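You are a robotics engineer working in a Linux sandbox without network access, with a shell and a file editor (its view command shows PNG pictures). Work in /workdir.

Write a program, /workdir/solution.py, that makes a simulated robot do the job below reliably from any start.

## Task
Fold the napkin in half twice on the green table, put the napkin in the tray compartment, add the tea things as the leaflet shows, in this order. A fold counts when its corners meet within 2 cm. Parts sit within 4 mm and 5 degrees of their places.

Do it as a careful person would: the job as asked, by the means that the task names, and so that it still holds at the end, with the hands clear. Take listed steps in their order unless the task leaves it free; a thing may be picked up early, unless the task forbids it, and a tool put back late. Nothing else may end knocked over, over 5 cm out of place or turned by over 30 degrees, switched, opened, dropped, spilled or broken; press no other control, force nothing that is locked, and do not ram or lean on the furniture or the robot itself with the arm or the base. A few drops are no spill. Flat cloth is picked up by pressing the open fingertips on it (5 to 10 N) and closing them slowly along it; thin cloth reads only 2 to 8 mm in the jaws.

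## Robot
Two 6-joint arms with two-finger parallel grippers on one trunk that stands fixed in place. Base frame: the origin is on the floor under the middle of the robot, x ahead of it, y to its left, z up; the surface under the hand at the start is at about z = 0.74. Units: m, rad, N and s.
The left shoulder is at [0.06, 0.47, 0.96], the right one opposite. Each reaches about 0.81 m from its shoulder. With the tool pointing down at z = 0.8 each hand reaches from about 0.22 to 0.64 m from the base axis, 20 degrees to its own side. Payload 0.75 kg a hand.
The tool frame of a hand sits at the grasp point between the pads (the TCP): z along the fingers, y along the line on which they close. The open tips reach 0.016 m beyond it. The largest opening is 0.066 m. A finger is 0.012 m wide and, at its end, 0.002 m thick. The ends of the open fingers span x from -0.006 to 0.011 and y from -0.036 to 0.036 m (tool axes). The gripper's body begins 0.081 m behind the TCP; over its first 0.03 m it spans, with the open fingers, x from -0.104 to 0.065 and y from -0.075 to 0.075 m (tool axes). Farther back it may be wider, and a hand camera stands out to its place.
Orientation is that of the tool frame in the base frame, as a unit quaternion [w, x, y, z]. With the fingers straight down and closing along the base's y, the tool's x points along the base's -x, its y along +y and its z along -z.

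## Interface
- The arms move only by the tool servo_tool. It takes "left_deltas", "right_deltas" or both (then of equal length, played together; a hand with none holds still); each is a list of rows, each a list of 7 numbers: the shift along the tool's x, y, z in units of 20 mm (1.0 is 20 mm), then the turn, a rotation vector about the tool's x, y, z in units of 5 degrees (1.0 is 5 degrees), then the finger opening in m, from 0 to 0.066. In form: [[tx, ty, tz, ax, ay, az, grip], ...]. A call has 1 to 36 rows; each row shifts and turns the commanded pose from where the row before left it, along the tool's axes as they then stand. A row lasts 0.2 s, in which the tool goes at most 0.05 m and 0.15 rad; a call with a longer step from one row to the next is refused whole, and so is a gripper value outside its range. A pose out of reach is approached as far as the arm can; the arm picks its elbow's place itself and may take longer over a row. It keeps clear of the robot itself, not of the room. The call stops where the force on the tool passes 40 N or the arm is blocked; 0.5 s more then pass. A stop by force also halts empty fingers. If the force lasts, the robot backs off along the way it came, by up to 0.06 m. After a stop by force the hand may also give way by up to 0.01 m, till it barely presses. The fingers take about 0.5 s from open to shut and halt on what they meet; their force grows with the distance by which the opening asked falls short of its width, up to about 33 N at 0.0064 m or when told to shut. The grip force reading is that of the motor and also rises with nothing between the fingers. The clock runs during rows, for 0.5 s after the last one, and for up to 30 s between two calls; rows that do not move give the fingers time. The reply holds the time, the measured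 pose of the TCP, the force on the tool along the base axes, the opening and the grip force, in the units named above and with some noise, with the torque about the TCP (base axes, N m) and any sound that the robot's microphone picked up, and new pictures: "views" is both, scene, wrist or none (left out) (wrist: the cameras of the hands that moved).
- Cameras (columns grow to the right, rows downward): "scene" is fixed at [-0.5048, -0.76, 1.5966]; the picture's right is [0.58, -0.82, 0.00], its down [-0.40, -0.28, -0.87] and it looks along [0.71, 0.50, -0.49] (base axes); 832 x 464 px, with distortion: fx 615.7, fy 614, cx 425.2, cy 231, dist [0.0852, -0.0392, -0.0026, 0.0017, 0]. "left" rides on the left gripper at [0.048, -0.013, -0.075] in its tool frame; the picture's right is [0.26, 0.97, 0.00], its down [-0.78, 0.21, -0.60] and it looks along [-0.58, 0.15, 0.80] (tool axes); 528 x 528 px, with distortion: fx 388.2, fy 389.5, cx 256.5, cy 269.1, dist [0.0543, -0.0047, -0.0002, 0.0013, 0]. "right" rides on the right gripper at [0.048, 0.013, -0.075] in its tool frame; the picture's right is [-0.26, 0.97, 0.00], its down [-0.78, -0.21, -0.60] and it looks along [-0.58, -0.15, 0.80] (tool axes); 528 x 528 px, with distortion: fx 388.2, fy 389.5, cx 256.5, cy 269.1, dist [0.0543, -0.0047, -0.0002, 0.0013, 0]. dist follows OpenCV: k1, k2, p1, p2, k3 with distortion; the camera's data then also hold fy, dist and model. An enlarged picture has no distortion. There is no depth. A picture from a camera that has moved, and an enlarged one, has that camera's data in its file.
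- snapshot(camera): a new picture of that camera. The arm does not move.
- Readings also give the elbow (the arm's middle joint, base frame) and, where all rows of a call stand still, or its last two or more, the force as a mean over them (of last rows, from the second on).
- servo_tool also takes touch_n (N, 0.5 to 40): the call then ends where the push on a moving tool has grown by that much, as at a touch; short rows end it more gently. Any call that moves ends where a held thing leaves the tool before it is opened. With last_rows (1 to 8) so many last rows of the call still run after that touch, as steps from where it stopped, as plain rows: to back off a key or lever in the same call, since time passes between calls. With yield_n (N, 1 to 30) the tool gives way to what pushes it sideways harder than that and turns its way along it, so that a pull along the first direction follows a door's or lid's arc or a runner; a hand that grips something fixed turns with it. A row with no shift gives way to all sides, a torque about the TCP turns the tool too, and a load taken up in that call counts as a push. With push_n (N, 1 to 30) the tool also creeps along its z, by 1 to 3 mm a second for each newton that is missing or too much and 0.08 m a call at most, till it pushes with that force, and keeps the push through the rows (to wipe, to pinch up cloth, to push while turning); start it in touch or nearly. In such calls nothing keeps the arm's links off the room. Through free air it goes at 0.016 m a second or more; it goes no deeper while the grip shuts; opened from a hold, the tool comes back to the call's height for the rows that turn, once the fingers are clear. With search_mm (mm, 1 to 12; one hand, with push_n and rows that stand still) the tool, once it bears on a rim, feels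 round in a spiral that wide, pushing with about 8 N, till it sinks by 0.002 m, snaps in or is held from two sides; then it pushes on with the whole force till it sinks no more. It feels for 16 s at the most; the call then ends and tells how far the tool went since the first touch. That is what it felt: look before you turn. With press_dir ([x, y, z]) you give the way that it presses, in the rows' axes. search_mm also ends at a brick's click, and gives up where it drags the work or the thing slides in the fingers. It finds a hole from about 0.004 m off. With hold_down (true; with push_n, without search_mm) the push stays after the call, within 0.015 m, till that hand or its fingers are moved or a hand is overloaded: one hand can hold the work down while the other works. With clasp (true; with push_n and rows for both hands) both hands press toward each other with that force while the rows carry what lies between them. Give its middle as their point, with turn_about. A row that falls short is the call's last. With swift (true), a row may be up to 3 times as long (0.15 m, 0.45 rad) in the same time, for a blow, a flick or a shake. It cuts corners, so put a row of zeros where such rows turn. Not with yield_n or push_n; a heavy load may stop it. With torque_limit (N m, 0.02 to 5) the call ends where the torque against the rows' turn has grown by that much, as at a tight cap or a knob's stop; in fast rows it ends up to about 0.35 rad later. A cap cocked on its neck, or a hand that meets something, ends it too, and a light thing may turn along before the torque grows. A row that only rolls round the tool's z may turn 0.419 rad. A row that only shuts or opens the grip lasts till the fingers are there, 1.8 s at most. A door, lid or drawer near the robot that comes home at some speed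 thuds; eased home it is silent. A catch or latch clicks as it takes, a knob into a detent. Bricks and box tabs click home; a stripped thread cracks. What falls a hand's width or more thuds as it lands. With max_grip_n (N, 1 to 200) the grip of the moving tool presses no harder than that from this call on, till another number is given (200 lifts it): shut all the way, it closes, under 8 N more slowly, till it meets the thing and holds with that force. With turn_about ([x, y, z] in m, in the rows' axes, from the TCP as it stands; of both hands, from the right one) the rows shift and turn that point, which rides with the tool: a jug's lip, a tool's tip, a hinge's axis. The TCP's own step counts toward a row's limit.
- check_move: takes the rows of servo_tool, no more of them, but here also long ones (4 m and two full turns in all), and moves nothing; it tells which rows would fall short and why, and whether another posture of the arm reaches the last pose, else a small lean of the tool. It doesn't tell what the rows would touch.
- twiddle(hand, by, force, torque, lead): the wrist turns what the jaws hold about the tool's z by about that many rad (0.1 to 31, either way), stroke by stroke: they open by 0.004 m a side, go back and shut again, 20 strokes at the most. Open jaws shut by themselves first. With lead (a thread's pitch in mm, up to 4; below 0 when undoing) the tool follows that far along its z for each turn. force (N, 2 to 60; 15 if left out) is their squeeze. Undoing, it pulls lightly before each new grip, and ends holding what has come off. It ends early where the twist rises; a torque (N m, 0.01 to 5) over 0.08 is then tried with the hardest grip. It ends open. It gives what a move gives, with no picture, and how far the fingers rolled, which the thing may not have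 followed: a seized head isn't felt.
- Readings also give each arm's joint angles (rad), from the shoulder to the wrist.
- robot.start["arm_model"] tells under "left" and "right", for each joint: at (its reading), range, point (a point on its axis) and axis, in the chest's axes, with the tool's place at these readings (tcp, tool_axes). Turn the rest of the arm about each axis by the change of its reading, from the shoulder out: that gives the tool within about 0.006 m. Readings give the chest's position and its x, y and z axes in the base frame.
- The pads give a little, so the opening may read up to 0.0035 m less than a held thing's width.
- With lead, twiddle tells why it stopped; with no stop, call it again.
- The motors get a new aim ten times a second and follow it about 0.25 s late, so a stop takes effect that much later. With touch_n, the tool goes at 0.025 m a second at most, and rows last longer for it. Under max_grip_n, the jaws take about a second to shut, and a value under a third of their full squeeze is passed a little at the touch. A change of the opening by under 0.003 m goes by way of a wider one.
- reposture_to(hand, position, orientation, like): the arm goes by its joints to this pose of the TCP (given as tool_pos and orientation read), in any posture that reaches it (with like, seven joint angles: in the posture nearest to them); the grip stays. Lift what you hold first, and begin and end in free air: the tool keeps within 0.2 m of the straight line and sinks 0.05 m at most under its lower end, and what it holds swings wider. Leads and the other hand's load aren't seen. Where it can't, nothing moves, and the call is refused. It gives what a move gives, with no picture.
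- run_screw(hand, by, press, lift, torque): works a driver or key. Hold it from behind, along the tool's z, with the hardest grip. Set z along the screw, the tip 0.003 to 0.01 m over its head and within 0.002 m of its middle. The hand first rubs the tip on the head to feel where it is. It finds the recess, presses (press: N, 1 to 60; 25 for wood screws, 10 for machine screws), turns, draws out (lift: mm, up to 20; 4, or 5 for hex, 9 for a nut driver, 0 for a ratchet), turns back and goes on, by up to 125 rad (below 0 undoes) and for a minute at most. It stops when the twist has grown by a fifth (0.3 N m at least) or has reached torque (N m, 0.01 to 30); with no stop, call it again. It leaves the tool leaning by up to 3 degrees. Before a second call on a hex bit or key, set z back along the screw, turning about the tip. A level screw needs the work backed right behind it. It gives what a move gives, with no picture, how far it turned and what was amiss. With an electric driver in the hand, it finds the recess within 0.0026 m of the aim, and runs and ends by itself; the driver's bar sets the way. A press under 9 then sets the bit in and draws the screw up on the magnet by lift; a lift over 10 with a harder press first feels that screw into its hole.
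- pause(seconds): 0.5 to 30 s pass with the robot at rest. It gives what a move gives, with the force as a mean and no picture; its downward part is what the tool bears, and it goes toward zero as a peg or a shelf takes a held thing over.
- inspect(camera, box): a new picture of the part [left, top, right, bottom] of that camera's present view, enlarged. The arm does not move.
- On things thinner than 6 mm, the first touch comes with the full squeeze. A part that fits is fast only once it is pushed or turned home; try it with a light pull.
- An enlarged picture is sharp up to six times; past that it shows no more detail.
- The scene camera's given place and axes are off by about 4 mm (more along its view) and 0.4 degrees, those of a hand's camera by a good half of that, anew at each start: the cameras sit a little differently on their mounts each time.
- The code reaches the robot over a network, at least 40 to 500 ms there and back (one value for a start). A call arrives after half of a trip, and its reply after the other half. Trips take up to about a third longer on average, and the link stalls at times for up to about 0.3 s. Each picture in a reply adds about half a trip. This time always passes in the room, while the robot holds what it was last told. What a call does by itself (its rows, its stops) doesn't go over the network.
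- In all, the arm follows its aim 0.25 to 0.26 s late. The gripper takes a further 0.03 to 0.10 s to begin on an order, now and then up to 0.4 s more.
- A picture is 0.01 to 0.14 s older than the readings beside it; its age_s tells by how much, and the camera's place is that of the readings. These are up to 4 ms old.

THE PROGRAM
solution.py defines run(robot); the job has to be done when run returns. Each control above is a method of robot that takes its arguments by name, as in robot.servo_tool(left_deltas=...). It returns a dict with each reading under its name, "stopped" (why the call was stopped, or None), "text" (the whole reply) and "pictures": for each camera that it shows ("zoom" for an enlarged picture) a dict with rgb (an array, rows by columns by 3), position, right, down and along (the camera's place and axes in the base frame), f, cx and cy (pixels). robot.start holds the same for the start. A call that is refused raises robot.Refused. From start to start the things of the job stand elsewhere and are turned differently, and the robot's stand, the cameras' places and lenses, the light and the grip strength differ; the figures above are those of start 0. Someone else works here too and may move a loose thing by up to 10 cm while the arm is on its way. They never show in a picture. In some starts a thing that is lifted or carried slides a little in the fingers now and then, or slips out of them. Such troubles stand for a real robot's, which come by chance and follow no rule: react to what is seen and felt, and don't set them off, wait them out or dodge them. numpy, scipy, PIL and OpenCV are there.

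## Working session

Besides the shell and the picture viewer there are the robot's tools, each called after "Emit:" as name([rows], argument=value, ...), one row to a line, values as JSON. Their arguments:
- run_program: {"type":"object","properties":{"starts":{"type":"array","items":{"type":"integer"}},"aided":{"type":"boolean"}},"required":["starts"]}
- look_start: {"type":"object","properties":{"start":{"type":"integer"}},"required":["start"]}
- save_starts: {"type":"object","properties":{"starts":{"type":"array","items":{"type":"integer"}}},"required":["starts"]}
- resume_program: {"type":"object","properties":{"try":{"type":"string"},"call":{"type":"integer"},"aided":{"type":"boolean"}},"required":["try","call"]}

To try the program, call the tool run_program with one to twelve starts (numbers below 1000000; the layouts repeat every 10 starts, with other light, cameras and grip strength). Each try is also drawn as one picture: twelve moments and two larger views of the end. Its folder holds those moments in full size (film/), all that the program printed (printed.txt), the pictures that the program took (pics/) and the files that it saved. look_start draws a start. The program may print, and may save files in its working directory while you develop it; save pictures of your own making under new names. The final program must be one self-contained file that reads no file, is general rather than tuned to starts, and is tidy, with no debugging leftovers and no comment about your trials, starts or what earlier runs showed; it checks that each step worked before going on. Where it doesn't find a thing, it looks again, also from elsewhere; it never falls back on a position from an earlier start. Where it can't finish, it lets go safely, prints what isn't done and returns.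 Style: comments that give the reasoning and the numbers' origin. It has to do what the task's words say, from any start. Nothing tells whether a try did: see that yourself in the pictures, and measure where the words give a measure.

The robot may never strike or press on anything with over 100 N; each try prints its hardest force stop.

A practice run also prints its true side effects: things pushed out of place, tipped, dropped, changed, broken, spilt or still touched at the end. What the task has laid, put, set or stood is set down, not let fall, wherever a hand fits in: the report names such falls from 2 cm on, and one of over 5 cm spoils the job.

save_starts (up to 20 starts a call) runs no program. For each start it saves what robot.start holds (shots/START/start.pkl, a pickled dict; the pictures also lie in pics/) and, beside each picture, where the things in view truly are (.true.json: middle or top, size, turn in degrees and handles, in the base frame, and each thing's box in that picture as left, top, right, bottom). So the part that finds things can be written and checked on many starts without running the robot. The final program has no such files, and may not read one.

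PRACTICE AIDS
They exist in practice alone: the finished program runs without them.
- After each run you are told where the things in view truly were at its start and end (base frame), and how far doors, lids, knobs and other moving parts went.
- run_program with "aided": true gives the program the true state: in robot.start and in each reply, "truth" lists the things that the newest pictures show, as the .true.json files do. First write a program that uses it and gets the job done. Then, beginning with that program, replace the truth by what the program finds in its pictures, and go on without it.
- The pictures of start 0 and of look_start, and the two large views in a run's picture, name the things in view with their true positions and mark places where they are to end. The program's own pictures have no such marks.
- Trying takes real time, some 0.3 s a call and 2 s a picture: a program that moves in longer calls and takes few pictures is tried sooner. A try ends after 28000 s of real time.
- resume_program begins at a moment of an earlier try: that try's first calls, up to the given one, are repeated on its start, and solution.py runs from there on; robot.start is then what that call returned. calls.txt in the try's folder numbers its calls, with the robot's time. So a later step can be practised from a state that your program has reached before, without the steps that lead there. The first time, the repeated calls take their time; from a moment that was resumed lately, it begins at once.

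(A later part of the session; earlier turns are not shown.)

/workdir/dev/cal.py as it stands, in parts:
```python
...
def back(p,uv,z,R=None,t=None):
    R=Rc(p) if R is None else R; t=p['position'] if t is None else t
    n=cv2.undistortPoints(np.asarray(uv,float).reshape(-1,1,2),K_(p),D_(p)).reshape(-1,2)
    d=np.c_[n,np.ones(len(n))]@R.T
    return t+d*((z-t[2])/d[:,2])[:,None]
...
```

View /tmp/a.png

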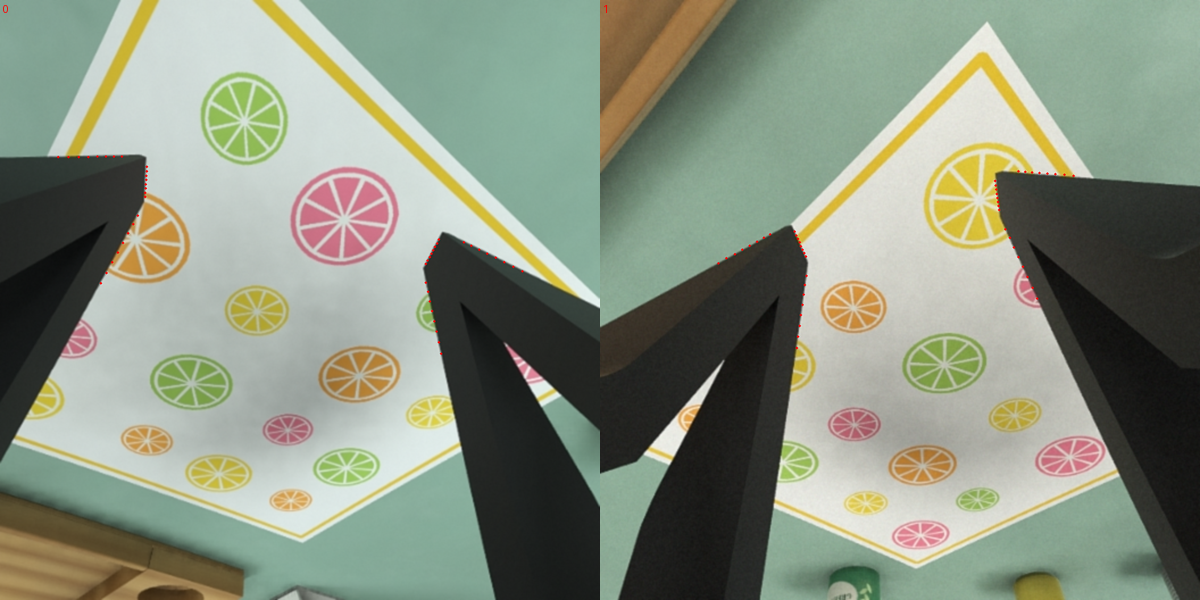

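```bash
mkdir -p /workdir/dev/src; cd /workdir/dev/src; cat > a_geom.py <<'E'
import cv2
import numpy as np
from scipy.optimize import least_squares

UP = np.array([0.0, 0.0, 1.0])
OPEN = 0.066                     # the largest opening of the jaws
TIP = np.array([0.003, 0.0, 0.016])  # midway between the fingers' ends, in tool axes
SIDE = {"left": 1.0, "right": -1.0}


class Trouble(Exception):
    """A step could not be done; the text says which and why."""


# ---------------------------------------------------------------- geometry

def norm(v):
    return float(np.linalg.norm(v))


def unit(v):
    return v / np.maximum(np.linalg.norm(v, axis=-1, keepdims=True), 1e-12)


def turn(vector):
    """The rotation matrix of a rotation vector."""
    return cv2.Rodrigues(np.asarray(vector, float))[0]


def turn_of(matrix):
    """The rotation vector of a rotation matrix."""
    return cv2.Rodrigues(np.ascontiguousarray(matrix))[0].ravel()


def along(degrees):
    return np.array([np.cos(np.radians(degrees)), np.sin(np.radians(degrees)), 0.0])


def bearing(v):
    return float(np.degrees(np.arctan2(v[1], v[0])))


def wrap(degrees, period=360.0):
    return (degrees + period / 2) % period - period / 2


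def at_height(point, z):
    return np.array([point[0], point[1], z], float)


def attitude(heading, lean=0.0):
    """Tool axes for fingers that point down, lean toward the heading and close across it.

    The hand's camera then looks toward the heading, too. Both are in degrees."""
    return turn(UP * np.radians(heading)) @ turn([0, -np.radians(lean), 0]) @ np.diag([-1.0, 1, -1])


class Grid:
    """A level raster on which pictures are laid out as if seen from straight above."""

    def __init__(self, middle, half, step):
        self.step, self.size = step, int(round(2 * half / step)) + 1
        self.origin = np.asarray(middle, float) - [half, half, 0]

    def point(self, cell):
        cell = np.asarray(cell, float)
        return self.origin + self.step * np.concatenate([cell, 0 * cell[..., :1]], -1)

    def cell(self, point):
        return (np.asarray(point)[..., :2] - self.origin[:2]) / self.step

    def points(self):
        return self.point(np.stack(np.meshgrid(*[np.arange(self.size)] * 2), -1))

    def disc(self, diameter):
        size = int(diameter / self.step) | 1
        return cv2.getStructuringElement(cv2.MORPH_ELLIPSE, (size, size))


class View:
    """A picture, its lens, and its camera's pose both as read and as corrected."""

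    def __init__(self, camera, picture):
        self.camera = camera
        self.rgb = np.asarray(picture["rgb"], np.float32)
        self.focal = np.array([picture["f"], picture.get("fy", picture["f"])], float)
        self.centre = np.array([picture["cx"], picture["cy"]], float)
        self.dist = np.array(picture.get("dist", np.zeros(5)), float)
        u, _, v = np.linalg.svd(np.array([picture[k] for k in ("right", "down", "along")], float).T)
        self.read = (np.array(picture["position"], float), u @ v)
        self.place, self.axes = self.read
        self.joints = None       # of the arm that carries the camera
        self.clear = np.ones(self.rgb.shape[:2], np.float32)  # 0 where the robot hides the view

    def project(self, points, pose=None):
        place, axes = pose or (self.place, self.axes)
        c = (np.asarray(points, float) - place) @ axes
        x, y = (c[..., k] / np.maximum(c[..., 2], 1e-3) for k in (0, 1))
        k1, k2, p1, p2, k3 = self.dist
        r2 = np.minimum(x * x + y * y, 1.5)  # the lens formula only holds inside the picture
        radial = 1 + r2 * (k1 + r2 * (k2 + r2 * k3))
        xc, yc = np.clip(x, -1.3, 1.3), np.clip(y, -1.3, 1.3)
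        u = x * radial + 2 * p1 * xc * yc + p2 * (r2 + 2 * xc * xc)
        v = y * radial + 2 * p2 * xc * yc + p1 * (r2 + 2 * yc * yc)
        return np.stack([u, v], -1) * self.focal + self.centre

    def sample(self, pixels, image=None):
        """The image's values at a 2-d array of pixels; 0 outside the picture."""
        pixels = np.clip(pixels, -9999, 9999).astype(np.float32)
        return cv2.remap(self.rgb if image is None else image, pixels, None, cv2.INTER_LINEAR)

    def from_above(self, grid):
        """The picture laid out on the grid, and which cells it really shows."""
        pixels = self.project(grid.points())
        return self.sample(pixels), self.sample(pixels, self.clear) > 0.99

    def normals(self, points, tangents, pose=None):
        """Pixels of outline points, and the directions across the outline there."""
        pixels = self.project(points, pose)
        run = unit(self.project(points + 1e-4 * unit(tangents), pose) - pixels)
        return pixels, np.stack([-run[..., 1], run[..., 0]], -1)


E
cat > b_arm.py <<'E'
# ---------------------------------------------------------------- one arm

class Arm:
    """An arm's kinematics, the errors of its readings and the play that friction gives it."""

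    JOINTS = [0, 1, 3, 4, 5, 6]  # of the seven angles that are read, the third is always 0
    # Likely sizes of the errors, after the robot's description: six joint zeros (rad), sag of
    # four joints (rad per m of lever), and the camera's shift (m) and turn (rad) on its mount.
    SPREAD = np.r_[0.02, 0.015, 0.015, 0.05, 0.04, 0.06, [0.02] * 4, [0.003] * 3, [0.005] * 3]

    def __init__(self, name, start):
        self.name = name
        model = start["arm_model"][name]
        chest = np.round(start["chest position"], 3)  # the trunk stands upright and still
        self.zero = np.array(model["at"])[self.JOINTS]
        self.limits = np.array(model["range"])[self.JOINTS]
        self.pivots = np.array(model["point"])[self.JOINTS] + chest
        self.hinges = unit(np.array(model["axis"])[self.JOINTS])
        self.tcp = np.array(model["tcp"]) + chest
        u, _, v = np.linalg.svd(np.array(model["tool_axes"]).T)
        self.tool_axes = u @ v
        self.shoulder = self.pivots[1]
        self.errors = np.zeros(len(self.SPREAD))
        self.update(start)
        self.grip = OPEN if self.width > 0.06 else self.width
        self.restart(*self.chain(self.joints - self.droop(self.joints))[:2])

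    def update(self, reply):
        self.width = float(reply[self.name + "_grip_width"])
        self.force = np.array(reply[self.name + "_force"], float)
        # The angles are rounded to 1 mrad, the position to 0.1 mm, so the latter refines them.
        joints = np.array(reply[self.name + "_joint angles"], float)[self.JOINTS]
        position, _, jacobian = self.chain(joints)
        self.joints = joints + np.linalg.pinv(jacobian[:3]) @ (reply[self.name + "_tool_pos"] - position)

    def chain(self, joints):
        """The tool's position, axes and Jacobian at these angles."""
        rotation, shift, hinges, pivots = np.eye(3), np.zeros(3), [], []
        for hinge, pivot, angle in zip(self.hinges, self.pivots, joints - self.zero):
            hinges.append(rotation @ hinge)
            pivots.append(rotation @ pivot + shift)
            step = turn(hinge * angle)
            shift = shift + rotation @ (pivot - step @ pivot)
            rotation = rotation @ step
        position = rotation @ self.tcp + shift
        jacobian = np.hstack([np.cross(hinges, position - np.array(pivots)), hinges]).T
        return position, rotation @ self.tool_axes, jacobian

    def solve(self, position, axes, joints):
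        """The angles, near the given ones, that put the tool at this pose."""
        for _ in range(60):
            p, r, jacobian = self.chain(joints)
            miss = np.r_[position - p, turn_of(axes @ r.T)]
            if norm(miss) < 3e-5:
                return joints
            step = np.linalg.solve(jacobian.T @ jacobian + 1e-6 * np.eye(6), jacobian.T @ miss)
            joints = joints + step * min(1.0, 0.4 / norm(step))
        raise Trouble(f"the {self.name} hand can't reach {np.round(position, 3)}")

    def misread(self, joints, errors=None):
        """By how much the true angles exceed these readings."""
        errors = self.errors if errors is None else errors
        return errors[:6] - np.r_[0, errors[6:10], 0] * self.chain(joints)[2][2]

    def pose(self, joints=None, errors=None):
        """Where the tool truly is."""
        joints = self.joints if joints is None else joints
        return self.chain(joints + self.misread(joints, errors))[:2]

    def mount(self, view, errors=None):
        """The camera's true place and axes in the tool's frame."""
        errors = self.errors if errors is None else errors
        p, r, _ = self.chain(view.joints)
        return r.T @ (view.read[0] - p) + errors[10:13], turn(errors[13:]) @ r.T @ view.read[1]

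    def camera_pose(self, view, errors=None):
        p, r = self.pose(view.joints, errors)
        place, axes = self.mount(view, errors)
        return p + r @ place, r @ axes

    def outward(self, point):
        """The heading from the shoulder to this point."""
        return bearing(np.asarray(point)[:2] - self.shoulder[:2])

    def reaches(self, position, axes):
        """Whether the pose is reached 0.1 rad off the joints' ends and with a bent elbow."""
        wrist = position - 0.2 * axes[:, 2]  # the wrist's centre is 0.2 m behind the TCP
        if not 0.17 < norm(wrist - self.shoulder) < 0.582:  # 0.606 m with the arm stretched
            return False
        seed = np.array([0, 0.6, 1.3, 0, 1.3, 0.0])
        seed[0] = self.hinges[0, 2] * np.radians(self.outward(wrist))
        seed[5] = self.hinges[0, 2] * np.radians(wrap(self.outward(wrist) + 90 - bearing(axes[:, 1])))
        try:
            joints = self.solve(position, axes, seed)
        except Trouble:
            return False
        joints = joints - self.misread(joints)
        inside = (joints > self.limits[:, 0] + 0.1) & (joints < self.limits[:, 1] - 0.1)
        return bool(inside.all() and joints[4] > 0.25)  # a straight wrist is singular

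    def least_lean(self, points, heading, offset=TIP):
        """The smallest lean with which the tool's point at offset reaches all points, or None."""
        for lean in range(0, 66, 3):
            axes = attitude(heading, lean)
            if all(self.reaches(p - axes @ offset, axes) for p in points):
                return lean
        return None

    # A joint only starts to move once its command is ahead of it by its play, and the
    # shoulder also droops under the arm's weight. Both were measured by comparing commands
    # with readings all over the workspace; both grow with the shoulder's lever.

    def droop(self, joints):
        return np.array([0, 0.05 * abs(self.chain(joints)[2][2, 1]), 0, 0, 0, 0])

    def play(self, joints):
        """A sixth less than the measured play, so that corrections don't overshoot."""
        lever = min(abs(self.chain(joints)[2][2, 1]), 0.58)
        return np.array([0.0025, 0.004 + 0.028 * lever, 0.0062, 0.001, 0.003, 0.002])

    def restart(self, position, axes):
        """Take this as the commanded pose, with the joints anywhere in their play."""
        self.command = (position, axes)
        self.aim = self.solve(position, axes, self.joints)
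        self.ahead = np.zeros(6)
        self.settle()

    def settle(self):
        """At rest in free air: plan on from where the arm is, and allow for what it is off."""
        self.goal = self.joints
        self.bias = self.aim - self.goal + self.droop(self.goal) - self.ahead * self.play(self.goal)

    def command_for(self, position, axes):
        """The pose to command next, so that the tool truly gets to the given one."""
        misread = self.misread(self.goal)
        goal = self.solve(position, axes, self.goal + misread) - misread
        # The play is crossed within two encoder counts (3 mrad) of a joint's turning back.
        self.ahead = np.clip(self.ahead + (goal - self.goal) / 0.0015, -1, 1)
        self.goal = goal
        self.aim = goal + self.bias - self.droop(goal) + self.ahead * self.play(goal)
        return self.chain(self.aim)[:2]


def between(a, b, share):
    """The pose this share of the way from a to b."""
    return a[0] + share * (b[0] - a[0]), a[1] @ turn(share * turn_of(a[1].T @ b[1]))


def steps_between(a, b, shift, angle):
    return max(1, int(np.ceil(max(norm(b[0] - a[0]) / shift, norm(turn_of(a[1].T @ b[1])) / angle))))


# ---------------------------------------------------------------- the whole robot

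class Rig:
    """Moves the hands to true poses and takes pictures with true camera poses."""

    def __init__(self, robot):
        self.robot = robot
        self.left, self.right = Arm("left", robot.start), Arm("right", robot.start)
        self.arms = {"left": self.left, "right": self.right}
        self.scene_errors = np.zeros(6)
        self.scene = View("scene", robot.start["pictures"]["scene"])
        self.table = 0.74        # roughly, as told; the calibration measures it
        self.white = {}          # what white looks like to each camera

    def take(self, reply):
        for arm in self.arms.values():
            arm.update(reply)

    def move(self, paths, speed=0.15, grip=None, rest=0, free=True, **options):
        """Take hands through their lists of poses together; returns why it stopped, if it did.

        grip is the opening to reach by the end. free=False says that the hand ends up touching
        something: the lag is then a push, and must not be taken for an error to correct."""
        last = {arm: arm.pose(arm.goal) for arm in paths}
        plan = {arm: [arm.command] for arm in paths}
        before = {arm: (arm.goal, arm.ahead, arm.aim) for arm in paths}
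        try:
            for poses in zip(*paths.values()):
                goals = dict(zip(paths, poses))
                count = max(steps_between(last[a], goals[a], 0.2 * speed, 0.12) for a in paths)
                for k in range(1, count + 1):
                    ends = {a: a.command_for(*between(last[a], goals[a], k / count)) for a in paths}
                    # Crossing the play can make a step too long for one row (0.05 m, 0.15 rad).
                    parts = max(steps_between(plan[a][-1], ends[a], 0.049, 0.147) for a in paths)
                    for arm, commands in plan.items():
                        commands += [between(commands[-1], ends[arm], (j + 1) / parts) for j in range(parts)]
                last = goals
        except Trouble:
            for arm in paths:
                arm.goal, arm.ahead, arm.aim = before[arm]
            raise
        rows = {}
        for arm, commands in plan.items():
            grips = np.linspace(arm.grip, arm.grip if grip is None else grip, len(commands))
            rows[arm] = list(zip(commands, grips))[1:]
            rows[arm] += rows[arm][-1:] * rest
        stopped = self.play(rows, **options)
        if free and not stopped:
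            for arm in paths:
                arm.settle()
        return stopped

    def play(self, rows, **options):
        """Send rows of (commanded pose, opening), at most 36 in a call."""
        for first in range(0, len(next(iter(rows.values()))), 36):
            deltas, ways = {}, {}
            for arm in rows:
                ways[arm] = [arm.command]
                deltas[arm.name + "_deltas"] = []
                for (position, axes), grip in rows[arm][first:first + 36]:
                    p, r = arm.command
                    row = np.r_[r.T @ (position - p) / 0.02, np.degrees(turn_of(r.T @ axes)) / 5,
                                np.clip(grip, 0, OPEN)]
                    deltas[arm.name + "_deltas"].append(row.round(6).tolist())
                    arm.command, arm.grip = (position, axes), row[6]
                    ways[arm].append(arm.command)
            reply = self.robot.servo_tool(**deltas, **options)
            self.take(reply)
            if reply["stopped"]:
                # The command now lies on its way, as far along as the tool has got.
                for arm, way in ways.items():
                    p, r, _ = arm.chain(arm.joints)
                    near = [between(a, b, s) for a, b in zip(way, way[1:]) for s in np.linspace(0, 1, 11)]
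                    arm.restart(*min(near, key=lambda c: norm(c[0] - p) + 0.1 * norm(turn_of(r.T @ c[1]))))
                return reply["stopped"]
        return None

    def fingers(self, arms, opening, rows=1, rest=2, **options):
        """Bring the jaws to this opening over so many rows, with the arms' command unchanged."""
        return self.play({arm: [(arm.command, g) for g in
                                np.r_[np.linspace(arm.grip, opening, rows + 1)[1:], [opening] * rest]]
                          for arm in arms}, **options)

    def trim(self, goals, within=0.001, tries=4):
        """Repeat the move to a pose in free air until the readings say that the tool is there."""
        for _ in range(tries):
            off = {arm: [goal] for arm, goal in goals.items()
                   if norm((arm.pose()[0] - goal[0]) * [1, 1, 0.5]) > within}
            if not off or self.move(off, speed=0.02, rest=1):
                return

    def locate(self, view):
        """Give a view its camera's true pose."""
        if view.camera == "scene":
            view.place = view.read[0] + self.scene_errors[:3]
            view.axes = turn(self.scene_errors[3:]) @ view.read[1]
        else:
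            view.place, view.axes = self.arms[view.camera].camera_pose(view)

    def look(self, camera, around=None, half=0.2):
        """A new picture; the scene camera's is enlarged to the square round a point if given."""
        if camera == "scene" and around is not None:
            box = self.scene.project(around + half * np.array([[1, 1, 0], [1, -1, 0], [-1, -1, 0], [-1, 1, 0]]))
            size = np.array(self.scene.rgb.shape[1::-1])
            low = np.clip(box.min(0), 0, size - 60)
            high = np.clip(box.max(0), low + 60, size)
            reply = self.robot.inspect(camera=camera, box=[int(v) for v in (*low, *high)])
            view = View(camera, reply["pictures"]["zoom"])
        else:
            view = View(camera, self.robot.snapshot(camera=camera)["pictures"][camera])
        if camera in self.arms:
            view.joints = self.arms[camera].joints
        view.rgb /= self.white.get(camera, 1.0)
        self.locate(view)
        self.mask_robot(view)
        return view

    def mask_robot(self, view):
        pass


E
cat > c_calib.py <<'E'
# ---------------------------------------------------------------- calibration
#
# The hands are read up to 6 degrees off, which is centimetres on the table. The fruit slices
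# printed on the flat napkin are seen from several postures, and the arms' errors, the cameras'
# errors, the table's height and the slices' places are fitted together.

# Outline of a finger as its hand's camera sees it, measured from pictures: three lines in tool
# axes, y counted from the jaw's face. They are the outer edge, the tip and the inner edge.
FINGER_EDGES = 1e-3 * np.array([[[12.1, 11.5, -4.5], [8.05, 2.9, 15.5]],
                                [[8.05, 0.0, 15.5], [-1.6, 0.0, 15.6]],
                                [[-1.6, 0.0, 15.6], [-10.6, 2.5, -9.4]]])

# Postures for the left hand (mirrored for the right): the TCP's x and y from the napkin's
# middle, its height, then heading, lean and roll. Every joint has to vary to be told apart.
CALIBRATION_POSES = [(-0.17, 0.13, 0.25, -45, 0, 0), (-0.06, 0.14, 0.20, -50, -18, 0),
                     (0.04, 0.19, 0.17, -115, 0, 0), (-0.06, 0.15, 0.14, -60, 24, 0),
                     (-0.18, 0.13, 0.14, -10, 0, -15), (-0.20, 0.25, 0.16, -62, 5, 12)]


def find_slices(view, middle, half):
    """Round coloured spots on a bright ground: rows of x, y, z, radius and two hue numbers."""
    grid = Grid(middle, half, 0.001)
    image, seen = view.from_above(grid)
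    image = cv2.GaussianBlur(image, (0, 0), 0.8)
    # Closing with a square wider than any slice (5 cm) leaves the cloth's own colour.
    ground = cv2.morphologyEx(image, cv2.MORPH_CLOSE, np.ones((61, 61), np.uint8))
    tint = image / np.maximum(ground, 1)
    spots = ((tint.min(2) < 0.74) | ~seen).astype(np.uint8)
    spots = cv2.morphologyEx(spots, cv2.MORPH_CLOSE, grid.disc(0.005))  # across the white spokes
    found = []
    for contour in cv2.findContours(spots, cv2.RETR_LIST, cv2.CHAIN_APPROX_NONE)[0]:
        hull = cv2.convexHull(contour)
        m = cv2.moments(hull)
        radius = np.sqrt(m["m00"] / np.pi)
        if not 12 < radius < 32 or radius < 0.88 * cv2.minEnclosingCircle(hull)[1]:
            continue
        cell = np.array([m["m10"], m["m01"]]) / m["m00"]
        ring = np.array([along(a)[:2] for a in range(0, 360, 6)])
        rings = (cell + ring * np.array([0.5 * radius, 0.7 * radius, radius + 4])[:, None, None])
        colours = cv2.remap(image, rings.astype(np.float32), None, cv2.INTER_LINEAR)
        white = np.median(colours[2], 0)
        colour = colours[:2].mean((0, 1)) / np.maximum(white, 1)
        whole = np.percentile(colours[2].min(1), 3) > 0.7 * white.min()
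        if whole and white.min() > 0.65 * white.max() and colour.max() > 0.7 and np.ptp(colour) > 0.15:
            found.append(np.r_[grid.point(cell), radius * grid.step, np.diff(colour), white])
    return np.reshape(found, (-1, 9))


def finger_shift(arm, view):
    """How far the camera is off its mount, from the outline of the wide open fingers."""
    shares = np.linspace(0.15, 0.85, 8)[:, None]
    points, tangents = [], []
    for side in (1, -1):
        for a, b in (FINGER_EDGES + [0, OPEN / 2, 0]) * [1, side, 1]:
            points += list(a + shares * (b - a))
            tangents += [side * (b - a)] * len(shares)
    points, tangents = np.array(points), np.array(tangents)
    grey = np.sqrt(cv2.GaussianBlur(view.rgb.max(2), (0, 0), 0.8))
    place, axes = arm.mount(view, 0 * arm.errors)
    shift = np.zeros(3)
    for reach in (30, 12, 4):    # pixels; a millimetre is four of them
        pixels, normals = view.normals(points, tangents, (place + shift, axes))
        line = pixels[:, None] + normals[:, None] * np.arange(-reach, reach, 0.5)[:, None]
        rise = np.gradient(view.sample(line, grey if reach > 4 else grey ** 2), axis=1)
        edges = line[np.arange(len(line)), rise.argmax(1)]
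        shift = least_squares(
            lambda s: ((view.project(points, (place + s, axes)) - edges) * normals).sum(1),
            shift, loss="soft_l1", f_scale=0.5, x_scale=0.001).x
    return shift


def match_slices(views, middle, within):
    """Give the slices of all views common numbers; returns their places and the sightings."""
    known, sightings = [], []
    for view in views:
        numbers, slices = [], find_slices(view, middle, 0.3)
        for spot in slices:
            # Slices of one colour and size lie 15 cm apart, well beyond any error of the arms.
            like = [k for k, other in enumerate(known) if norm(other[:2] - spot[:2]) < within
                    and abs(other[3] - spot[3]) < 0.004 and norm(other[4:6] - spot[4:6]) < 0.17]
            if not like:
                like = [len(known)]
                known.append(spot)
            numbers.append(min(like, key=lambda k: norm(known[k][:2] - spot[:2])))
        sightings.append((view, np.array(numbers, int), slices))
    counts = np.bincount(np.concatenate([s[1] for s in sightings]), minlength=len(known))
    often = counts >= 3
    renumber = np.cumsum(often) - 1
    return (np.reshape(known, (-1, 9))[often, :2],
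            [(view, renumber[n[often[n]]], view.project(s[often[n], :3]), s[often[n], 6:])
             for view, n, s in sightings if often[n].sum() >= 3])


def fit_errors(rig, views, middle, within, shifts):
    """Fit all errors to the views. Returns the slices' middle and the worst view's misfit (px)."""
    places, sightings = match_slices(views, at_height(middle, rig.table), within)
    if any(sum(s[0].camera == name for s in sightings) < 4 for name in rig.arms):
        return middle, np.inf
    n = len(Arm.SPREAD)
    spread = np.r_[Arm.SPREAD, Arm.SPREAD, [0.005] * 3, [0.007] * 3, 0.02]
    prior = np.r_[np.zeros(2 * n + 6), 0.74]
    for k, name in enumerate(rig.arms):
        prior[k * n + 10:k * n + 13], spread[k * n + 10:k * n + 13] = shifts[name], 0.0005

    def misfits(x):
        points = np.c_[x[len(prior):].reshape(-1, 2), np.full(len(places), x[len(prior) - 1])]
        errors = {"left": x[:n], "right": x[n:2 * n], "scene": x[2 * n:2 * n + 6]}
        for view, numbers, pixels, _ in sightings:
            e = errors[view.camera]
            if view.camera == "scene":
                pose = view.read[0] + e[:3], turn(e[3:]) @ view.read[1]
            else:
                pose = rig.arms[view.camera].camera_pose(view, e)
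            yield (view.project(points[numbers], pose) - pixels).ravel()

    x = np.r_[rig.left.errors, rig.right.errors, rig.scene_errors, rig.table, places.ravel()]
    x = least_squares(lambda x: np.concatenate([*misfits(x), (x[:len(prior)] - prior) / spread]),
                      x, loss="soft_l1", f_scale=2.0, x_scale=0.01, max_nfev=8).x
    rig.left.errors, rig.right.errors, rig.scene_errors = x[:n], x[n:2 * n], x[2 * n:2 * n + 6]
    rig.table = x[len(prior) - 1]
    for view in views + [rig.scene]:
        rig.locate(view)
    rig.whites = {name: np.concatenate([s[3] for s in sightings if s[0].camera == name] + [np.zeros((0, 3))])
                  for name in ("left", "right", "scene")}
    worst = max(np.median(np.abs(m)) for m in misfits(x))
    return at_height(x[len(prior):].reshape(-1, 2).mean(0), rig.table), worst


def find_print(rig):
    """The rough middle of the flat napkin, from whichever camera shows enough of its print."""
    for heading in (-50, -20, -80):
        rig.move({arm: [(np.array([0.29, 0.2 * SIDE[name], rig.table + 0.29]),
                         attitude(heading * SIDE[name]))] for name, arm in rig.arms.items()},
                 speed=0.2, grip=OPEN, rest=1)
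        for camera in ("right", "left", "scene"):
            slices = find_slices(rig.look(camera), [0.55, 0, rig.table], 0.5)
            if len(slices) >= 8:
                near = np.linalg.norm(slices[:, :3] - np.median(slices[:, :3], 0), axis=1) < 0.25
                return (slices[near, :3].min(0) + slices[near, :3].max(0)) / 2
    raise Trouble("no flat napkin was found")


def calibrate(rig):
    """Calibrate arms and cameras on the flat napkin; returns its middle."""
    for _ in range(3):
        middle, views = find_print(rig), []
        for x, y, z, heading, lean, roll in CALIBRATION_POSES:
            goals = {}
            for name, arm in rig.arms.items():
                side = SIDE[name]
                axes = attitude(side * heading, lean) @ turn([np.radians(side * roll), 0, 0])
                position = middle + [x, side * y, z]
                for _ in range(20):
                    if arm.reaches(position, axes):
                        goals[arm] = [(position, axes)]
                        break
                    position = position - 0.015 * along(arm.outward(position))
            rig.move(goals, speed=0.2, rest=2)
            views += [rig.look(arm.name) for arm in goals]
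        rig.park()
        views.append(rig.look("scene", middle))
        shifts = {name: np.median([finger_shift(arm, v) for v in views if v.camera == name], 0)
                  for name, arm in rig.arms.items()}
        # The second round finds the slices anew, in pictures that are now laid out truly.
        for within in (0.065, 0.012):
            middle, worst = fit_errors(rig, views, middle, within, shifts)
        # A view that fits worse than this means that the napkin was moved meanwhile.
        if worst < 3.0:
            for name, whites in rig.whites.items():
                if len(whites):
                    rig.white[name] = np.median(whites / whites.mean(1)[:, None], 0).astype(np.float32)
            return middle
        for arm in rig.arms.values():
            arm.errors = 0 * arm.errors
        rig.scene_errors, rig.table = np.zeros(6), 0.74
    raise Trouble("the cameras could not be calibrated on the napkin")


E
cat >> b_arm.py <<'E'
E
python3 - <<'E'
s=open('/workdir/dev/src/b_arm.py').read()
s=s.replace('''    def locate(self, view):''','''    def park(self, *arms):
        """Raise hands (both, if none is named) out of the way, in front of their shoulders."""
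        self.move({arm: [(at_height(arm.shoulder + [0.24, 0, 0], self.table + 0.3), attitude(0))]
                   for arm in arms or self.arms.values()}, speed=0.2)

    def locate(self, view):''')
open('/workdir/dev/src/b_arm.py','w').write(s)
E
cd /workdir; cat > dev/dbg.py <<'E'

# ======== development harness (not part of the final program)
import pickle as _pk, base64 as _b64, zlib as _zl, time as _tm, traceback as _tb, sys as _sys
np.set_printoptions(precision=4, suppress=True, linewidth=200)
class Rec:
    def __init__(s, robot):
        s._r = robot; s.start = robot.start; s.Refused = robot.Refused; s.n = 0; s.truth = {}; s.clock = 0
        s._f = open('calls.pkl', 'wb'); s._dump(('start', {}, dict(robot.start))); s._see(robot.start)
    def _dump(s, x):
        n, kw, r = x; r = dict(r)
        r['pictures'] = {k: {**p, 'rgb': cv2.imencode('.png', p['rgb'])[1]} for k, p in (r.get('pictures') or {}).items()}
        _pk.dump((n, kw, r), s._f); s._f.flush()
    def _see(s, r):
        for t in r.get('truth') or []: s.truth[t['name']] = t
        s.clock = r.get('clock', s.clock)
    def __getattr__(s, name):
        def f(**kw):
            r = getattr(s._r, name)(**kw); s.n += 1; s._dump((name, kw, r)); s._see(r); s.last = r
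            if r.get('stopped'): LOG('STOPPED', r['stopped'])
            for l in r['text'].split('\n'):
                if 'sound' in l or 'heard' in l: LOG('SOUND', l)
            return r
        return f
REC = None; _lf = None
def LOG(*a):
    global _lf
    _lf = _lf or open('log.txt', 'w')
    print('[%d %.0fs]' % (REC.n, REC.clock), *a, file=_lf); _lf.flush()
def _plain(o, skip): return {k: v for k, v in o.__dict__.items() if k not in skip}
def CKPT(name, rig, **extra):
    d = dict(rig=_plain(rig, ('robot', 'left', 'right', 'arms', 'scene')), left=rig.left.__dict__, right=rig.right.__dict__, extra=extra,
             scene={**_plain(rig.scene, ('rgb', 'clear')), 'shape': rig.scene.rgb.shape}, n=REC.n)
    open('ckpt_%s.txt' % name, 'w').write(_b64.b64encode(_zl.compress(_pk.dumps(d))).decode()); LOG('CKPT', name)
def RESTORE(text):
    d = _pk.loads(_zl.decompress(_b64.b64decode(text)))
    rig = Rig.__new__(Rig); rig.__dict__.update(d['rig']); rig.robot = REC; rig.arms = {}
    for h in SIDE:
        a = Arm.__new__(Arm); a.__dict__.update(d[h]); setattr(rig, h, a); rig.arms[h] = a
    rig.scene = View.__new__(View); rig.scene.__dict__.update(d['scene']); rig.scene.rgb = np.zeros(d['scene']['shape'], np.float32)
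    return rig, d['extra']
_look = Rig.look
def _look2(self, *a, **k):
    v = _look(self, *a, **k); v.n = REC.n
    d = _plain(v, ('rgb', 'clear')); d.update(white=self.white.get(v.camera), table=self.table, truth=dict(REC.truth), caller=[f.name for f in _tb.extract_stack()[-5:-1]],
        arms={h: dict(x.__dict__) for h, x in self.arms.items()})
    with open('views.pkl', 'ab') as f: _pk.dump(d, f)
    return v
Rig.look = _look2
def SAVE(name, img): cv2.imwrite(name + '.png', np.clip(img, 0, 255).astype(np.uint8)[..., ::-1])
def run(robot):
    global REC
    REC = Rec(robot); t0 = _tm.time()
    try: main(REC)
    except Exception: LOG(_tb.format_exc()); print(_tb.format_exc()[-600:])
    LOG('real time', _tm.time() - t0, 'cpu', _tm.process_time())
E
cat > dev/mk.sh <<'E'
#!/bin/bash
# usage: mk.sh experiment.py [checkpoint file]
cd /workdir; cat dev/src/*.py > dev/lib.py; cat dev/lib.py dev/dbg.py $1 > solution.py
[ -n "$2" ] && echo "STATE='$(cat $2)'" >> solution.py
python3 -m py_compile solution.py
E
chmod +x dev/mk.sh
cat > dev/e4.py <<'E'
_fe=fit_errors
def fit_errors(rig,*a):
    r=_fe(rig,*a); LOG('fit',r,rig.table,'\n',rig.left.errors*1e3,'\n',rig.right.errors*1e3,'\n',rig.scene_errors*1e3,{k:len(v) for k,v in rig.whites.items()}); return r
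def main(robot):
    rig=Rig(robot)
    m=calibrate(rig); CKPT('cal',rig,middle=m)
    for a,p,R in ((rig.left,[0.6,0.18,0.82],attitude(-25,25)),(rig.left,[0.36,0.02,0.8],attitude(-55,0)),(rig.right,[0.6,-0.1,0.8],attitude(32,35)),(rig.right,[0.36,0.0,0.8],attitude(55,0))):
        p=np.array(p); rig.move({a:[(p+UP*0.08,R),(p,R)]},rest=1); LOG('miss',(a.pose()[0]-p)*1e3)
        for k in range(3): rig.trim({a:(p,R)},0.0005,1); LOG('  miss',(a.pose()[0]-p)*1e3,np.degrees(turn_of(a.pose()[1]@R.T)))
        rig.look(a.name); rig.move({a:[(p+UP*0.08,R)]}); rig.park(a)
E
dev/mk.sh dev/e4.py
```

```text
(no output)
```

Emit:
run_program(starts=[0,8], aided=true)

```text
start 0: the program ran to its end; ended at 89 s after 49 calls; force stops 0; side effects: none; picture: runs/006_start0/film.png
truly, at the start (base frame, m): napkin middle [0.474, 0.04, 0.74], its own corners [[0.306, 0.191, 0.74], [0.323, -0.128, 0.74], [0.642, -0.111, 0.74], [0.625, 0.208, 0.74]], 100% lying open; green table top [0.614, 0.0, 0.74], turned -90.0 degrees; tray compartment top [0.418, -0.315, 0.746], turned -90.0 degrees; pink tea beaker middle [0.647, 0.395, 0.785], turned -105.0 degrees; steel tea strainer middle [0.472, 0.388, 0.773], turned -102.0 degrees; panda lid middle [0.336, 0.434, 0.759], turned -76.0 degrees; green tea caddy middle [0.578, 0.282, 0.771], turned -62.0 degrees; yellow sugar pot middle [0.427, 0.282, 0.766], turned -114.0 degrees; yellow sugar lid middle [0.343, 0.269, 0.755], turned -60.0 degrees; bamboo tea tray middle [0.466, -0.315, 0.752], turned -90.0 degrees
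truly, at the end (base frame, m): napkin middle [0.474, 0.04, 0.74], its own corners [[0.306, 0.191, 0.74], [0.323, -0.128, 0.74], [0.642, -0.111, 0.74], [0.625, 0.208, 0.74]], 100% lying open; tray compartment top [0.418, -0.315, 0.746], turned -90.0 degrees; pink tea beaker middle [0.647, 0.395, 0.785], turned -105.0 degrees; steel tea strainer middle [0.472, 0.388, 0.773], turned -102.0 degrees; panda lid middle [0.336, 0.434, 0.759], turned -76.0 degrees; green tea caddy middle [0.578, 0.282, 0.771], turned -62.0 degrees; yellow sugar pot middle [0.427, 0.282, 0.766], turned -114.0 degrees; yellow sugar lid middle [0.343, 0.269, 0.755], turned -60.0 degrees; bamboo tea tray middle [0.466, -0.315, 0.752], turned -90.0 degrees

start 8: the program ran to its end; ended at 87 s after 48 calls; force stops 0; side effects: none; picture: runs/006_start8/film.png
truly, at the start (base frame, m): napkin middle [0.524, 0.04, 0.74], its own corners [[0.356, 0.191, 0.74], [0.373, -0.128, 0.74], [0.692, -0.112, 0.74], [0.675, 0.208, 0.74]], 100% lying open; green table top [0.664, 0.0, 0.74], turned -90.0 degrees; tray compartment top [0.468, -0.315, 0.746], turned -90.0 degrees; pink tea beaker middle [0.713, 0.334, 0.785], turned -111.0 degrees; steel tea strainer middle [0.618, 0.33, 0.773], turned -75.0 degrees; panda lid middle [0.391, 0.447, 0.759], turned -68.0 degrees; green tea caddy middle [0.643, 0.245, 0.771], turned -85.0 degrees; yellow sugar pot middle [0.53, 0.33, 0.766], turned -115.0 degrees; yellow sugar lid middle [0.438, 0.332, 0.755], turned -86.0 degrees
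truly, at the end (base frame, m): napkin middle [0.524, 0.04, 0.74], its own corners [[0.356, 0.191, 0.74], [0.373, -0.128, 0.74], [0.692, -0.112, 0.74], [0.675, 0.208, 0.74]], 100% lying open; green table top [0.664, 0.0, 0.74], turned -90.0 degrees; tray compartment top [0.468, -0.315, 0.746], turned -90.0 degrees; pink tea beaker middle [0.713, 0.334, 0.785], turned -111.0 degrees; steel tea strainer middle [0.618, 0.33, 0.773], turned -75.0 degrees; panda lid middle [0.391, 0.447, 0.759], turned -68.0 degrees; green tea caddy middle [0.643, 0.245, 0.771], turned -85.0 degrees; yellow sugar pot middle [0.53, 0.33, 0.766], turned -115.0 degrees; yellow sugar lid middle [0.438, 0.332, 0.755], turned -86.0 degrees; bamboo tea tray middle [0.516, -0.315, 0.752], turned -90.0 degrees
```

```bash
cd /workdir; cat runs/006*/log.txt; tail -3 runs/006_start0/calls.txt | cut -c1-200
```

```text
[22 28s] fit (array([0.4727, 0.0359, 0.7426]), np.float64(12.374676233568344)) 0.7426330344936058 
 [ 5.2148  1.2455  0.2735  0.0529  0.198   2.5339 -0.723   0.113   0.0163  0.3381 -5.8382  0.4455  0.1823 -0.8316 -0.2432 -2.5005] 
 [-1.18   -2.8333 -6.8113 26.2163 -7.7229 -4.0385  1.8692 -2.0688  0.1534 -1.0704  3.1634  0.2257 -2.974   1.989  -3.3837 -4.0611] 
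 [-3.4421  0.2753 -2.8362 -2.1554  5.809   2.7889] {'left': 62, 'right': 61, 'scene': 10}
[22 28s] fit (array([0.4763, 0.0439, 0.7415]), np.float64(0.2506139985730158)) 0.74146902882316 
 [-7.8774  4.2417 -2.5146 -1.5089  7.392   3.0286 -2.0718  0.4973 -0.026   0.1675 -3.795  -0.0978 -0.3903 -4.3502 -1.6806 -0.2727] 
 [ -2.1052  -2.4659   1.5866  32.9501 -30.1273 -15.4224  -0.0569  -5.9509   2.0312  -5.0077   0.5568  -1.1036  -1.7205  -1.9243  -2.0584  -2.5454] 
 [-0.6595  0.0571 -0.5576 -0.7979  2.0877  1.0288] {'left': 62, 'right': 64, 'scene': 0}
[22 28s] CKPT cal
[23 39s] miss [3.3656 5.3781 0.0941]
[24 41s]   miss [-0.5888  0.16   -1.8   ] [ 0.242   0.2356 -0.1448]
[25 42s]   miss [-0.383  -0.0408 -0.203 ] [ 0.1621  0.0927 -0.1526]
[25 42s]   miss [-0.383  -0.0408 -0.203 ] [ 0.1621  0.0927 -0.1526]
[29 52s] miss [ 0.9021  0.835  -1.1306]
[30 53s]   miss [ 0.0014  1.0291 -1.9285] [ 0.1831  0.1976 -0.0048]
[31 54s]   miss [ 0.0102  0.2282 -1.133 ] [0.028  0.0523 0.0364]
[32 56s]   miss [-0.081  -0.4755  0.9632] [-0.1358 -0.0596 -0.0148]
[36 66s] miss [ 4.2499 -0.7796  5.5327]
[37 67s]   miss [-0.4122  0.4751 -1.0122] [ 0.0822 -0.1219  0.2332]
[38 68s]   miss [-0.4364  0.4361 -0.4478] [-0.1205  0.1412  0.207 ]
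[39 70s]   miss [ 0.5131 -0.0528  0.1377] [ 0.037  -0.0535 -0.3512]
[43 80s] miss [1.0798 1.0457 4.4079]
[44 81s]   miss [-0.7073  1.1482 -0.6966] [-0.0541  0.1432  0.2584]
[45 82s]   miss [-0.1778 -1.4556 -4.337 ] [-0.2842  0.1686 -0.0895]
[46 84s]   miss [ 0.5173 -0.4561 -1.0032] [-0.0607  0.0247 -0.0937]
[49 89s] real time 86.9600133895874 cpu 8.696959892
[22 27s] fit (array([0.5239, 0.0376, 0.7419]), np.float64(2.282050291481454)) 0.7419385279610204 
 [  6.9403  -1.4765  -1.0598  -0.0391 -11.5731   2.5489   1.9422  -2.5425   1.4434  -3.063    1.0105   0.9898  -1.4776  -0.1841   0.9849   0.6522] 
 [ -1.0103   4.2151  -4.8339 -16.0367  14.6242  14.1589  -3.5243   1.322   -0.3549   3.1561  -5.6207   1.1782   1.1475  -2.7203  -0.5074   0.4869] 
 [-0.7935 -4.1307 -1.1908 -6.7023  0.1367 -3.7215] {'left': 63, 'right': 63, 'scene': 15}
[22 27s] fit (array([0.5245, 0.0379, 0.7412]), np.float64(0.20795338048534973)) 0.7412265057345475 
 [  6.1482   0.2475  -1.7278  -0.6204 -12.0967   1.9899  -1.0896  -0.2903   2.8584  -3.5839   1.493    0.8164  -1.3935  -0.9709   0.734    0.7855] 
 [  3.447    6.4379  -7.7016 -19.8038  16.7197  22.7734  -4.8198  -1.1855  -3.6101   5.2981  -4.4514   1.4692   1.2826  -3.6754  -1.8187   0.9766] 
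 [-1.3763 -4.4904  0.6353 -7.5852  0.5903 -5.0671] {'left': 62, 'right': 61, 'scene': 15}
[22 27s] CKPT cal
[23 39s] miss [2.8902 3.5191 1.3305]
[24 41s]   miss [-0.1471  0.3917 -0.9759] [0.2405 0.0119 0.1247]
[25 42s]   miss [-0.4467 -0.0998 -0.8758] [0.0567 0.111  0.2163]
[26 43s]   miss [-0.3269  0.9309 -0.5645] [-0.2641  0.0041 -0.15  ]
[30 53s] miss [6.187  3.589  3.1594]
[31 54s]   miss [ 0.4435  0.696  -0.0415] [ 0.0167  0.0688 -0.2334]
[32 55s]   miss [-0.9692 -0.4047 -1.7336] [-0.1392 -0.0295  0.269 ]
[33 56s]   miss [-0.6733 -0.404   0.2603] [ 0.0545 -0.0234 -0.0717]
[37 67s] miss [3.2625 0.12   4.0693]
[38 68s]   miss [ 0.0836 -0.1983 -0.1171] [-0.0967 -0.0307 -0.2441]
[38 68s]   miss [ 0.0836 -0.1983 -0.1171] [-0.0967 -0.0307 -0.2441]
[38 68s]   miss [ 0.0836 -0.1983 -0.1171] [-0.0967 -0.0307 -0.2441]
[42 78s] miss [ 3.4534 -1.6168  2.1528]
[43 80s]   miss [-0.2283 -1.0919 -2.047 ] [-0.2534  0.118  -0.2414]
[44 81s]   miss [ 0.1665 -0.4897 -1.4521] [-0.085   0.0109 -0.2423]
[45 82s]   miss [ 0.0673 -0.1907 -0.753 ] [-0.0403 -0.0095  0.0074]
[48 87s] real time 83.44491720199585 cpu 9.280708105
47 84.2 s snapshot
48 85.7 s servo_tool
49 89.1 s servo_tool
```

```bash
cd /workdir; python3 - <<'E'
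p='/workdir/dev/src/a_geom.py'; s=open(p).read()
s=s.replace("from scipy.optimize import least_squares\n","")
s=s.replace('''class Grid:''','''def best_fit(misfit, x, tolerance, rounds=6, prior=None, spread=None):
    """Gauss-Newton fit in which misfits far beyond the tolerance count ever less.

    The parameters are drawn toward prior (the first guess if left out) by their spread."""
    x = np.array(x, float)
    prior = x.copy() if prior is None else prior
    pull = np.ones(len(x)) if spread is None else np.asarray(spread, float) ** -2.0
    for _ in range(rounds):
        now = misfit(x)
        slopes = np.array([(misfit(x + step) - now) / 1e-5 for step in 1e-5 * np.eye(len(x))])
        weights = 1 / (1 + (now / max(tolerance, 1.5 * np.median(np.abs(now)))) ** 2)
        x -= np.linalg.solve(slopes * weights @ slopes.T + np.diag(pull),
                             slopes * weights @ now + pull * (x - prior))
    return x


class Grid:''')
open(p,'w').write(s)
p='/workdir/dev/src/c_calib.py'; s=open(p).read()
s=s.replace('''        shift = least_squares(
            lambda s: ((view.project(points, (place + s, axes)) - edges) * normals).sum(1),
            shift, loss="soft_l1", f_scale=0.5, x_scale=0.001).x
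''','''        shift = best_fit(lambda s: ((view.project(points, (place + s, axes)) - edges) * normals).sum(1),
                         shift, 0.5)
''')
s=s.replace('''    x = least_squares(lambda x: np.concatenate([*misfits(x), (x[:len(prior)] - prior) / spread]),
                      x, loss="soft_l1", f_scale=2.0, x_scale=0.01, max_nfev=8).x
''','''    x = best_fit(lambda x: np.concatenate(list(misfits(x))), x, 2.0, 5,
                 np.r_[prior, places.ravel()], np.r_[spread, np.ones(places.size)])
''')
open(p,'w').write(s)
E
cat > dev/e5.py <<'E'
_fe=fit_errors
def fit_errors(rig,*a):
    r=_fe(rig,*a); LOG('fit',r,rig.table); return r
def main(robot):
    rig=Rig(robot)
    m=calibrate(rig); CKPT('cal',rig,middle=m)
E
dev/mk.sh dev/e5.py
```

```text
(no output)
```

Emit:
run_program(starts=[1], aided=true)

```text
start 1: the program ran to its end; ended at 25 s after 22 calls; force stops 0; side effects: none; picture: runs/007_start1/film.png
truly, at the start (base frame, m): napkin middle [0.474, 0.04, 0.74], its own corners [[0.306, 0.191, 0.74], [0.323, -0.128, 0.74], [0.642, -0.111, 0.74], [0.625, 0.208, 0.74]], 100% lying open; green table top [0.614, 0.0, 0.74], turned -90.0 degrees; tray compartment top [0.418, -0.315, 0.746], turned -90.0 degrees; pink tea beaker middle [0.69, 0.318, 0.785], turned -56.0 degrees; steel tea strainer middle [0.537, 0.449, 0.773], turned -92.0 degrees; panda lid middle [0.315, 0.407, 0.759], turned -72.0 degrees; green tea caddy middle [0.692, 0.176, 0.771], turned -94.0 degrees; yellow sugar pot middle [0.556, 0.322, 0.766], turned -77.0 degrees; yellow sugar lid middle [0.475, 0.318, 0.755], turned -106.0 degrees
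truly, at the end (base frame, m): napkin middle [0.474, 0.04, 0.74], its own corners [[0.306, 0.191, 0.74], [0.323, -0.128, 0.74], [0.642, -0.111, 0.74], [0.625, 0.208, 0.74]], 100% lying open; green table top [0.614, 0.0, 0.74], turned -90.0 degrees; tray compartment top [0.418, -0.315, 0.746], turned -90.0 degrees; pink tea beaker middle [0.69, 0.318, 0.785], turned -56.0 degrees; steel tea strainer middle [0.537, 0.449, 0.773], turned -92.0 degrees; panda lid middle [0.315, 0.407, 0.759], turned -72.0 degrees; green tea caddy middle [0.692, 0.176, 0.771], turned -94.0 degrees; yellow sugar pot middle [0.556, 0.322, 0.766], turned -77.0 degrees; yellow sugar lid middle [0.475, 0.318, 0.755], turned -106.0 degrees; bamboo tea tray middle [0.466, -0.315, 0.752], turned -90.0 degrees
```

```bash
cd /workdir; cat runs/007*/log.txt
cat > dev/cl.py <<'E'
def NAP(tag=''):
    t=REC.truth['napkin']; LOG(tag,'own',t['own_corners'],'top',t['top_z'],'open',t['lies_open'],{k:v for k,v in t.items() if k not in ('name','centre','corners','own_corners','top_z','lies_open')}); return np.array(t['own_corners'])
def ST(tag,arms):
    for a in arms:
        p,R=a.pose(); LOG(tag,a.name,'tip',p+R@TIP,'F',a.force,'w',a.width)
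def SHOT(rig,tag,c,half=0.2): SAVE('s%02d_%s'%(REC.n,tag),rig.look('scene',np.array(c),half).rgb); NAP(tag)
def HAND(rig,tag,a): SAVE('h%02d_%s'%(REC.n,tag),rig.look(a.name).rgb)
def tip(p,R): return (np.array(p)-R@TIP,R)
E
cat dev/cl.py > dev/e6.py; cat >> dev/e6.py <<'E'
def main(robot):
    rig,ex=RESTORE(STATE); m=ex['middle']; L,R=rig.left,rig.right; z=0.74
    C=np.array([[0.306, 0.191, 0.74], [0.323, -0.128, 0.74], [0.642, -0.111, 0.74], [0.625, 0.208, 0.74]])
    ex_=unit(C[3]-C[0]); ey=unit(C[0]-C[1]); w=0.035
    P={L:C[3]-ex_*0.010-ey*(w/2+0.006),R:C[2]-ex_*0.010+ey*(w/2+0.006)}
    Q={a:P[a]-ex_*0.30 for a in P}
    hd=bearing(ex_); lean={a:a.least_lean([P[a]-UP*0.015],hd) for a in P}; LOG(list(lean.values()))
    A={a:attitude(hd,lean[a]) for a in P}
    rig.move({a:[tip(P[a]-ex_*0.1+UP*0.14,A[a]),tip(P[a]+UP*0.05-ex_*0.02,A[a]),tip(P[a]+UP*0.012,A[a])] for a in P},grip=w,rest=1)
    rig.trim({a:tip(P[a]+UP*0.010,A[a]) for a in P},0.0015); ST('hover',P)
    rig.move({a:[tip(P[a]-UP*0.012,A[a])] for a in P},speed=0.03,rest=1,free=False); ST('press',P)
    HAND(rig,'press',R)
    rig.fingers(P,0,rows=10); ST('shut',P)
    HAND(rig,'shut',R); SHOT(rig,'shut',P[R],0.08)
    def arc(a,t,H=0.11): return tip((P[a]+Q[a])/2+(P[a]-Q[a])/2*np.cos(t)+UP*(H*np.sin(t)+0.008),A[a])
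    rig.move({a:[arc(a,t) for t in np.linspace(0,0.8,5)] for a in P},speed=0.08,free=False); ST('up',P); SHOT(rig,'up',m+UP*0.04); HAND(rig,'up',R)
    rig.move({a:[arc(a,t) for t in np.linspace(1,2.4,7)] for a in P},speed=0.08,free=False); ST('mid',P); SHOT(rig,'mid',m)
    rig.move({a:[arc(a,t) for t in np.linspace(2.6,np.pi,4)] for a in P},speed=0.08,free=False); ST('down',P); SHOT(rig,'down',m); HAND(rig,'down',R)
    rig.fingers(P,0.03,rows=4); SHOT(rig,'open',m)
    rig.move({a:[tip(Q[a]+UP*0.1-ex_*0.03,A[a])] for a in P},speed=0.08); rig.park(); SHOT(rig,'end',m)
    CKPT('fold1',rig,middle=m)
E
dev/mk.sh dev/e6.py runs/007_start1/ckpt_cal.txt
```

```text
[22 25s] fit (array([0.4745, 0.0415, 0.7411]), np.float64(0.15790266412602705)) 0.7410935372844355
[22 25s] fit (array([0.4744, 0.0416, 0.7411]), np.float64(0.15402491475413171)) 0.7411467156500148
[22 25s] CKPT cal
[22 25s] real time 43.696043729782104 cpu 10.299529163
```

Emit:
resume_program(try="007_start1", call=22, aided=true)

```text
start 1: the program ran to its end; ended at 25 s after 0 calls; force stops 0; side effects: none; picture: runs/008_start1/film.png
truly, at the start (base frame, m): napkin middle [0.474, 0.04, 0.74], its own corners [[0.306, 0.191, 0.74], [0.323, -0.128, 0.74], [0.642, -0.111, 0.74], [0.625, 0.208, 0.74]], 100% lying open; green table top [0.614, 0.0, 0.74], turned -90.0 degrees; tray compartment top [0.418, -0.315, 0.746], turned -90.0 degrees; pink tea beaker middle [0.69, 0.318, 0.785], turned -56.0 degrees; steel tea strainer middle [0.537, 0.449, 0.773], turned -92.0 degrees; panda lid middle [0.315, 0.407, 0.759], turned -72.0 degrees; green tea caddy middle [0.692, 0.176, 0.771], turned -94.0 degrees; yellow sugar pot middle [0.556, 0.322, 0.766], turned -77.0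 degrees; yellow sugar lid middle [0.475, 0.318, 0.755], turned -106.0 degrees
truly, at the end (base frame, m): napkin middle [0.474, 0.04, 0.74], its own corners [[0.306, 0.191, 0.74], [0.323, -0.128, 0.74], [0.642, -0.111, 0.74], [0.625, 0.208, 0.74]], 100% lying open; green table top [0.614, 0.0, 0.74], turned -90.0 degrees; tray compartment top [0.418, -0.315, 0.746], turned -90.0 degrees; pink tea beaker middle [0.69, 0.318, 0.785], turned -56.0 degrees; steel tea strainer middle [0.537, 0.449, 0.773], turned -92.0 degrees; panda lid middle [0.315, 0.407, 0.759], turned -72.0 degrees; green tea caddy middle [0.692, 0.176, 0.771], turned -94.0 degrees; yellow sugar pot middle [0.556, 0.322, 0.766], turned -77.0 degrees; yellow sugar lid middle [0.475, 0.318, 0.755], turned -106.0 degrees; bamboo tea tray middle [0.466, -0.315, 0.752], turned -90.0 degrees
ion was the direct cause of the following exception:

Traceback (most recent call last):
  File "solution.py", line 646, in run
    try: main(REC)
         ~~~~^^^^^
  File "solution.py", line 664, in main
    A={a:attitude(hd,lean[a]) for a in P}
         ~~~~~~~~^^^^^^^^^^^^
  File "solution.py", line 54, in attitude
    return turn(UP * np.radians(heading)) @ turn([0, -np.radians(lean), 0]) @ np.diag([-1.0, 1, -1])
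                                                      ~~~~~~~~~~^^^^^^
TypeError: loop of ufunc does not support argument 0 of type NoneType which has no callable radians method
```

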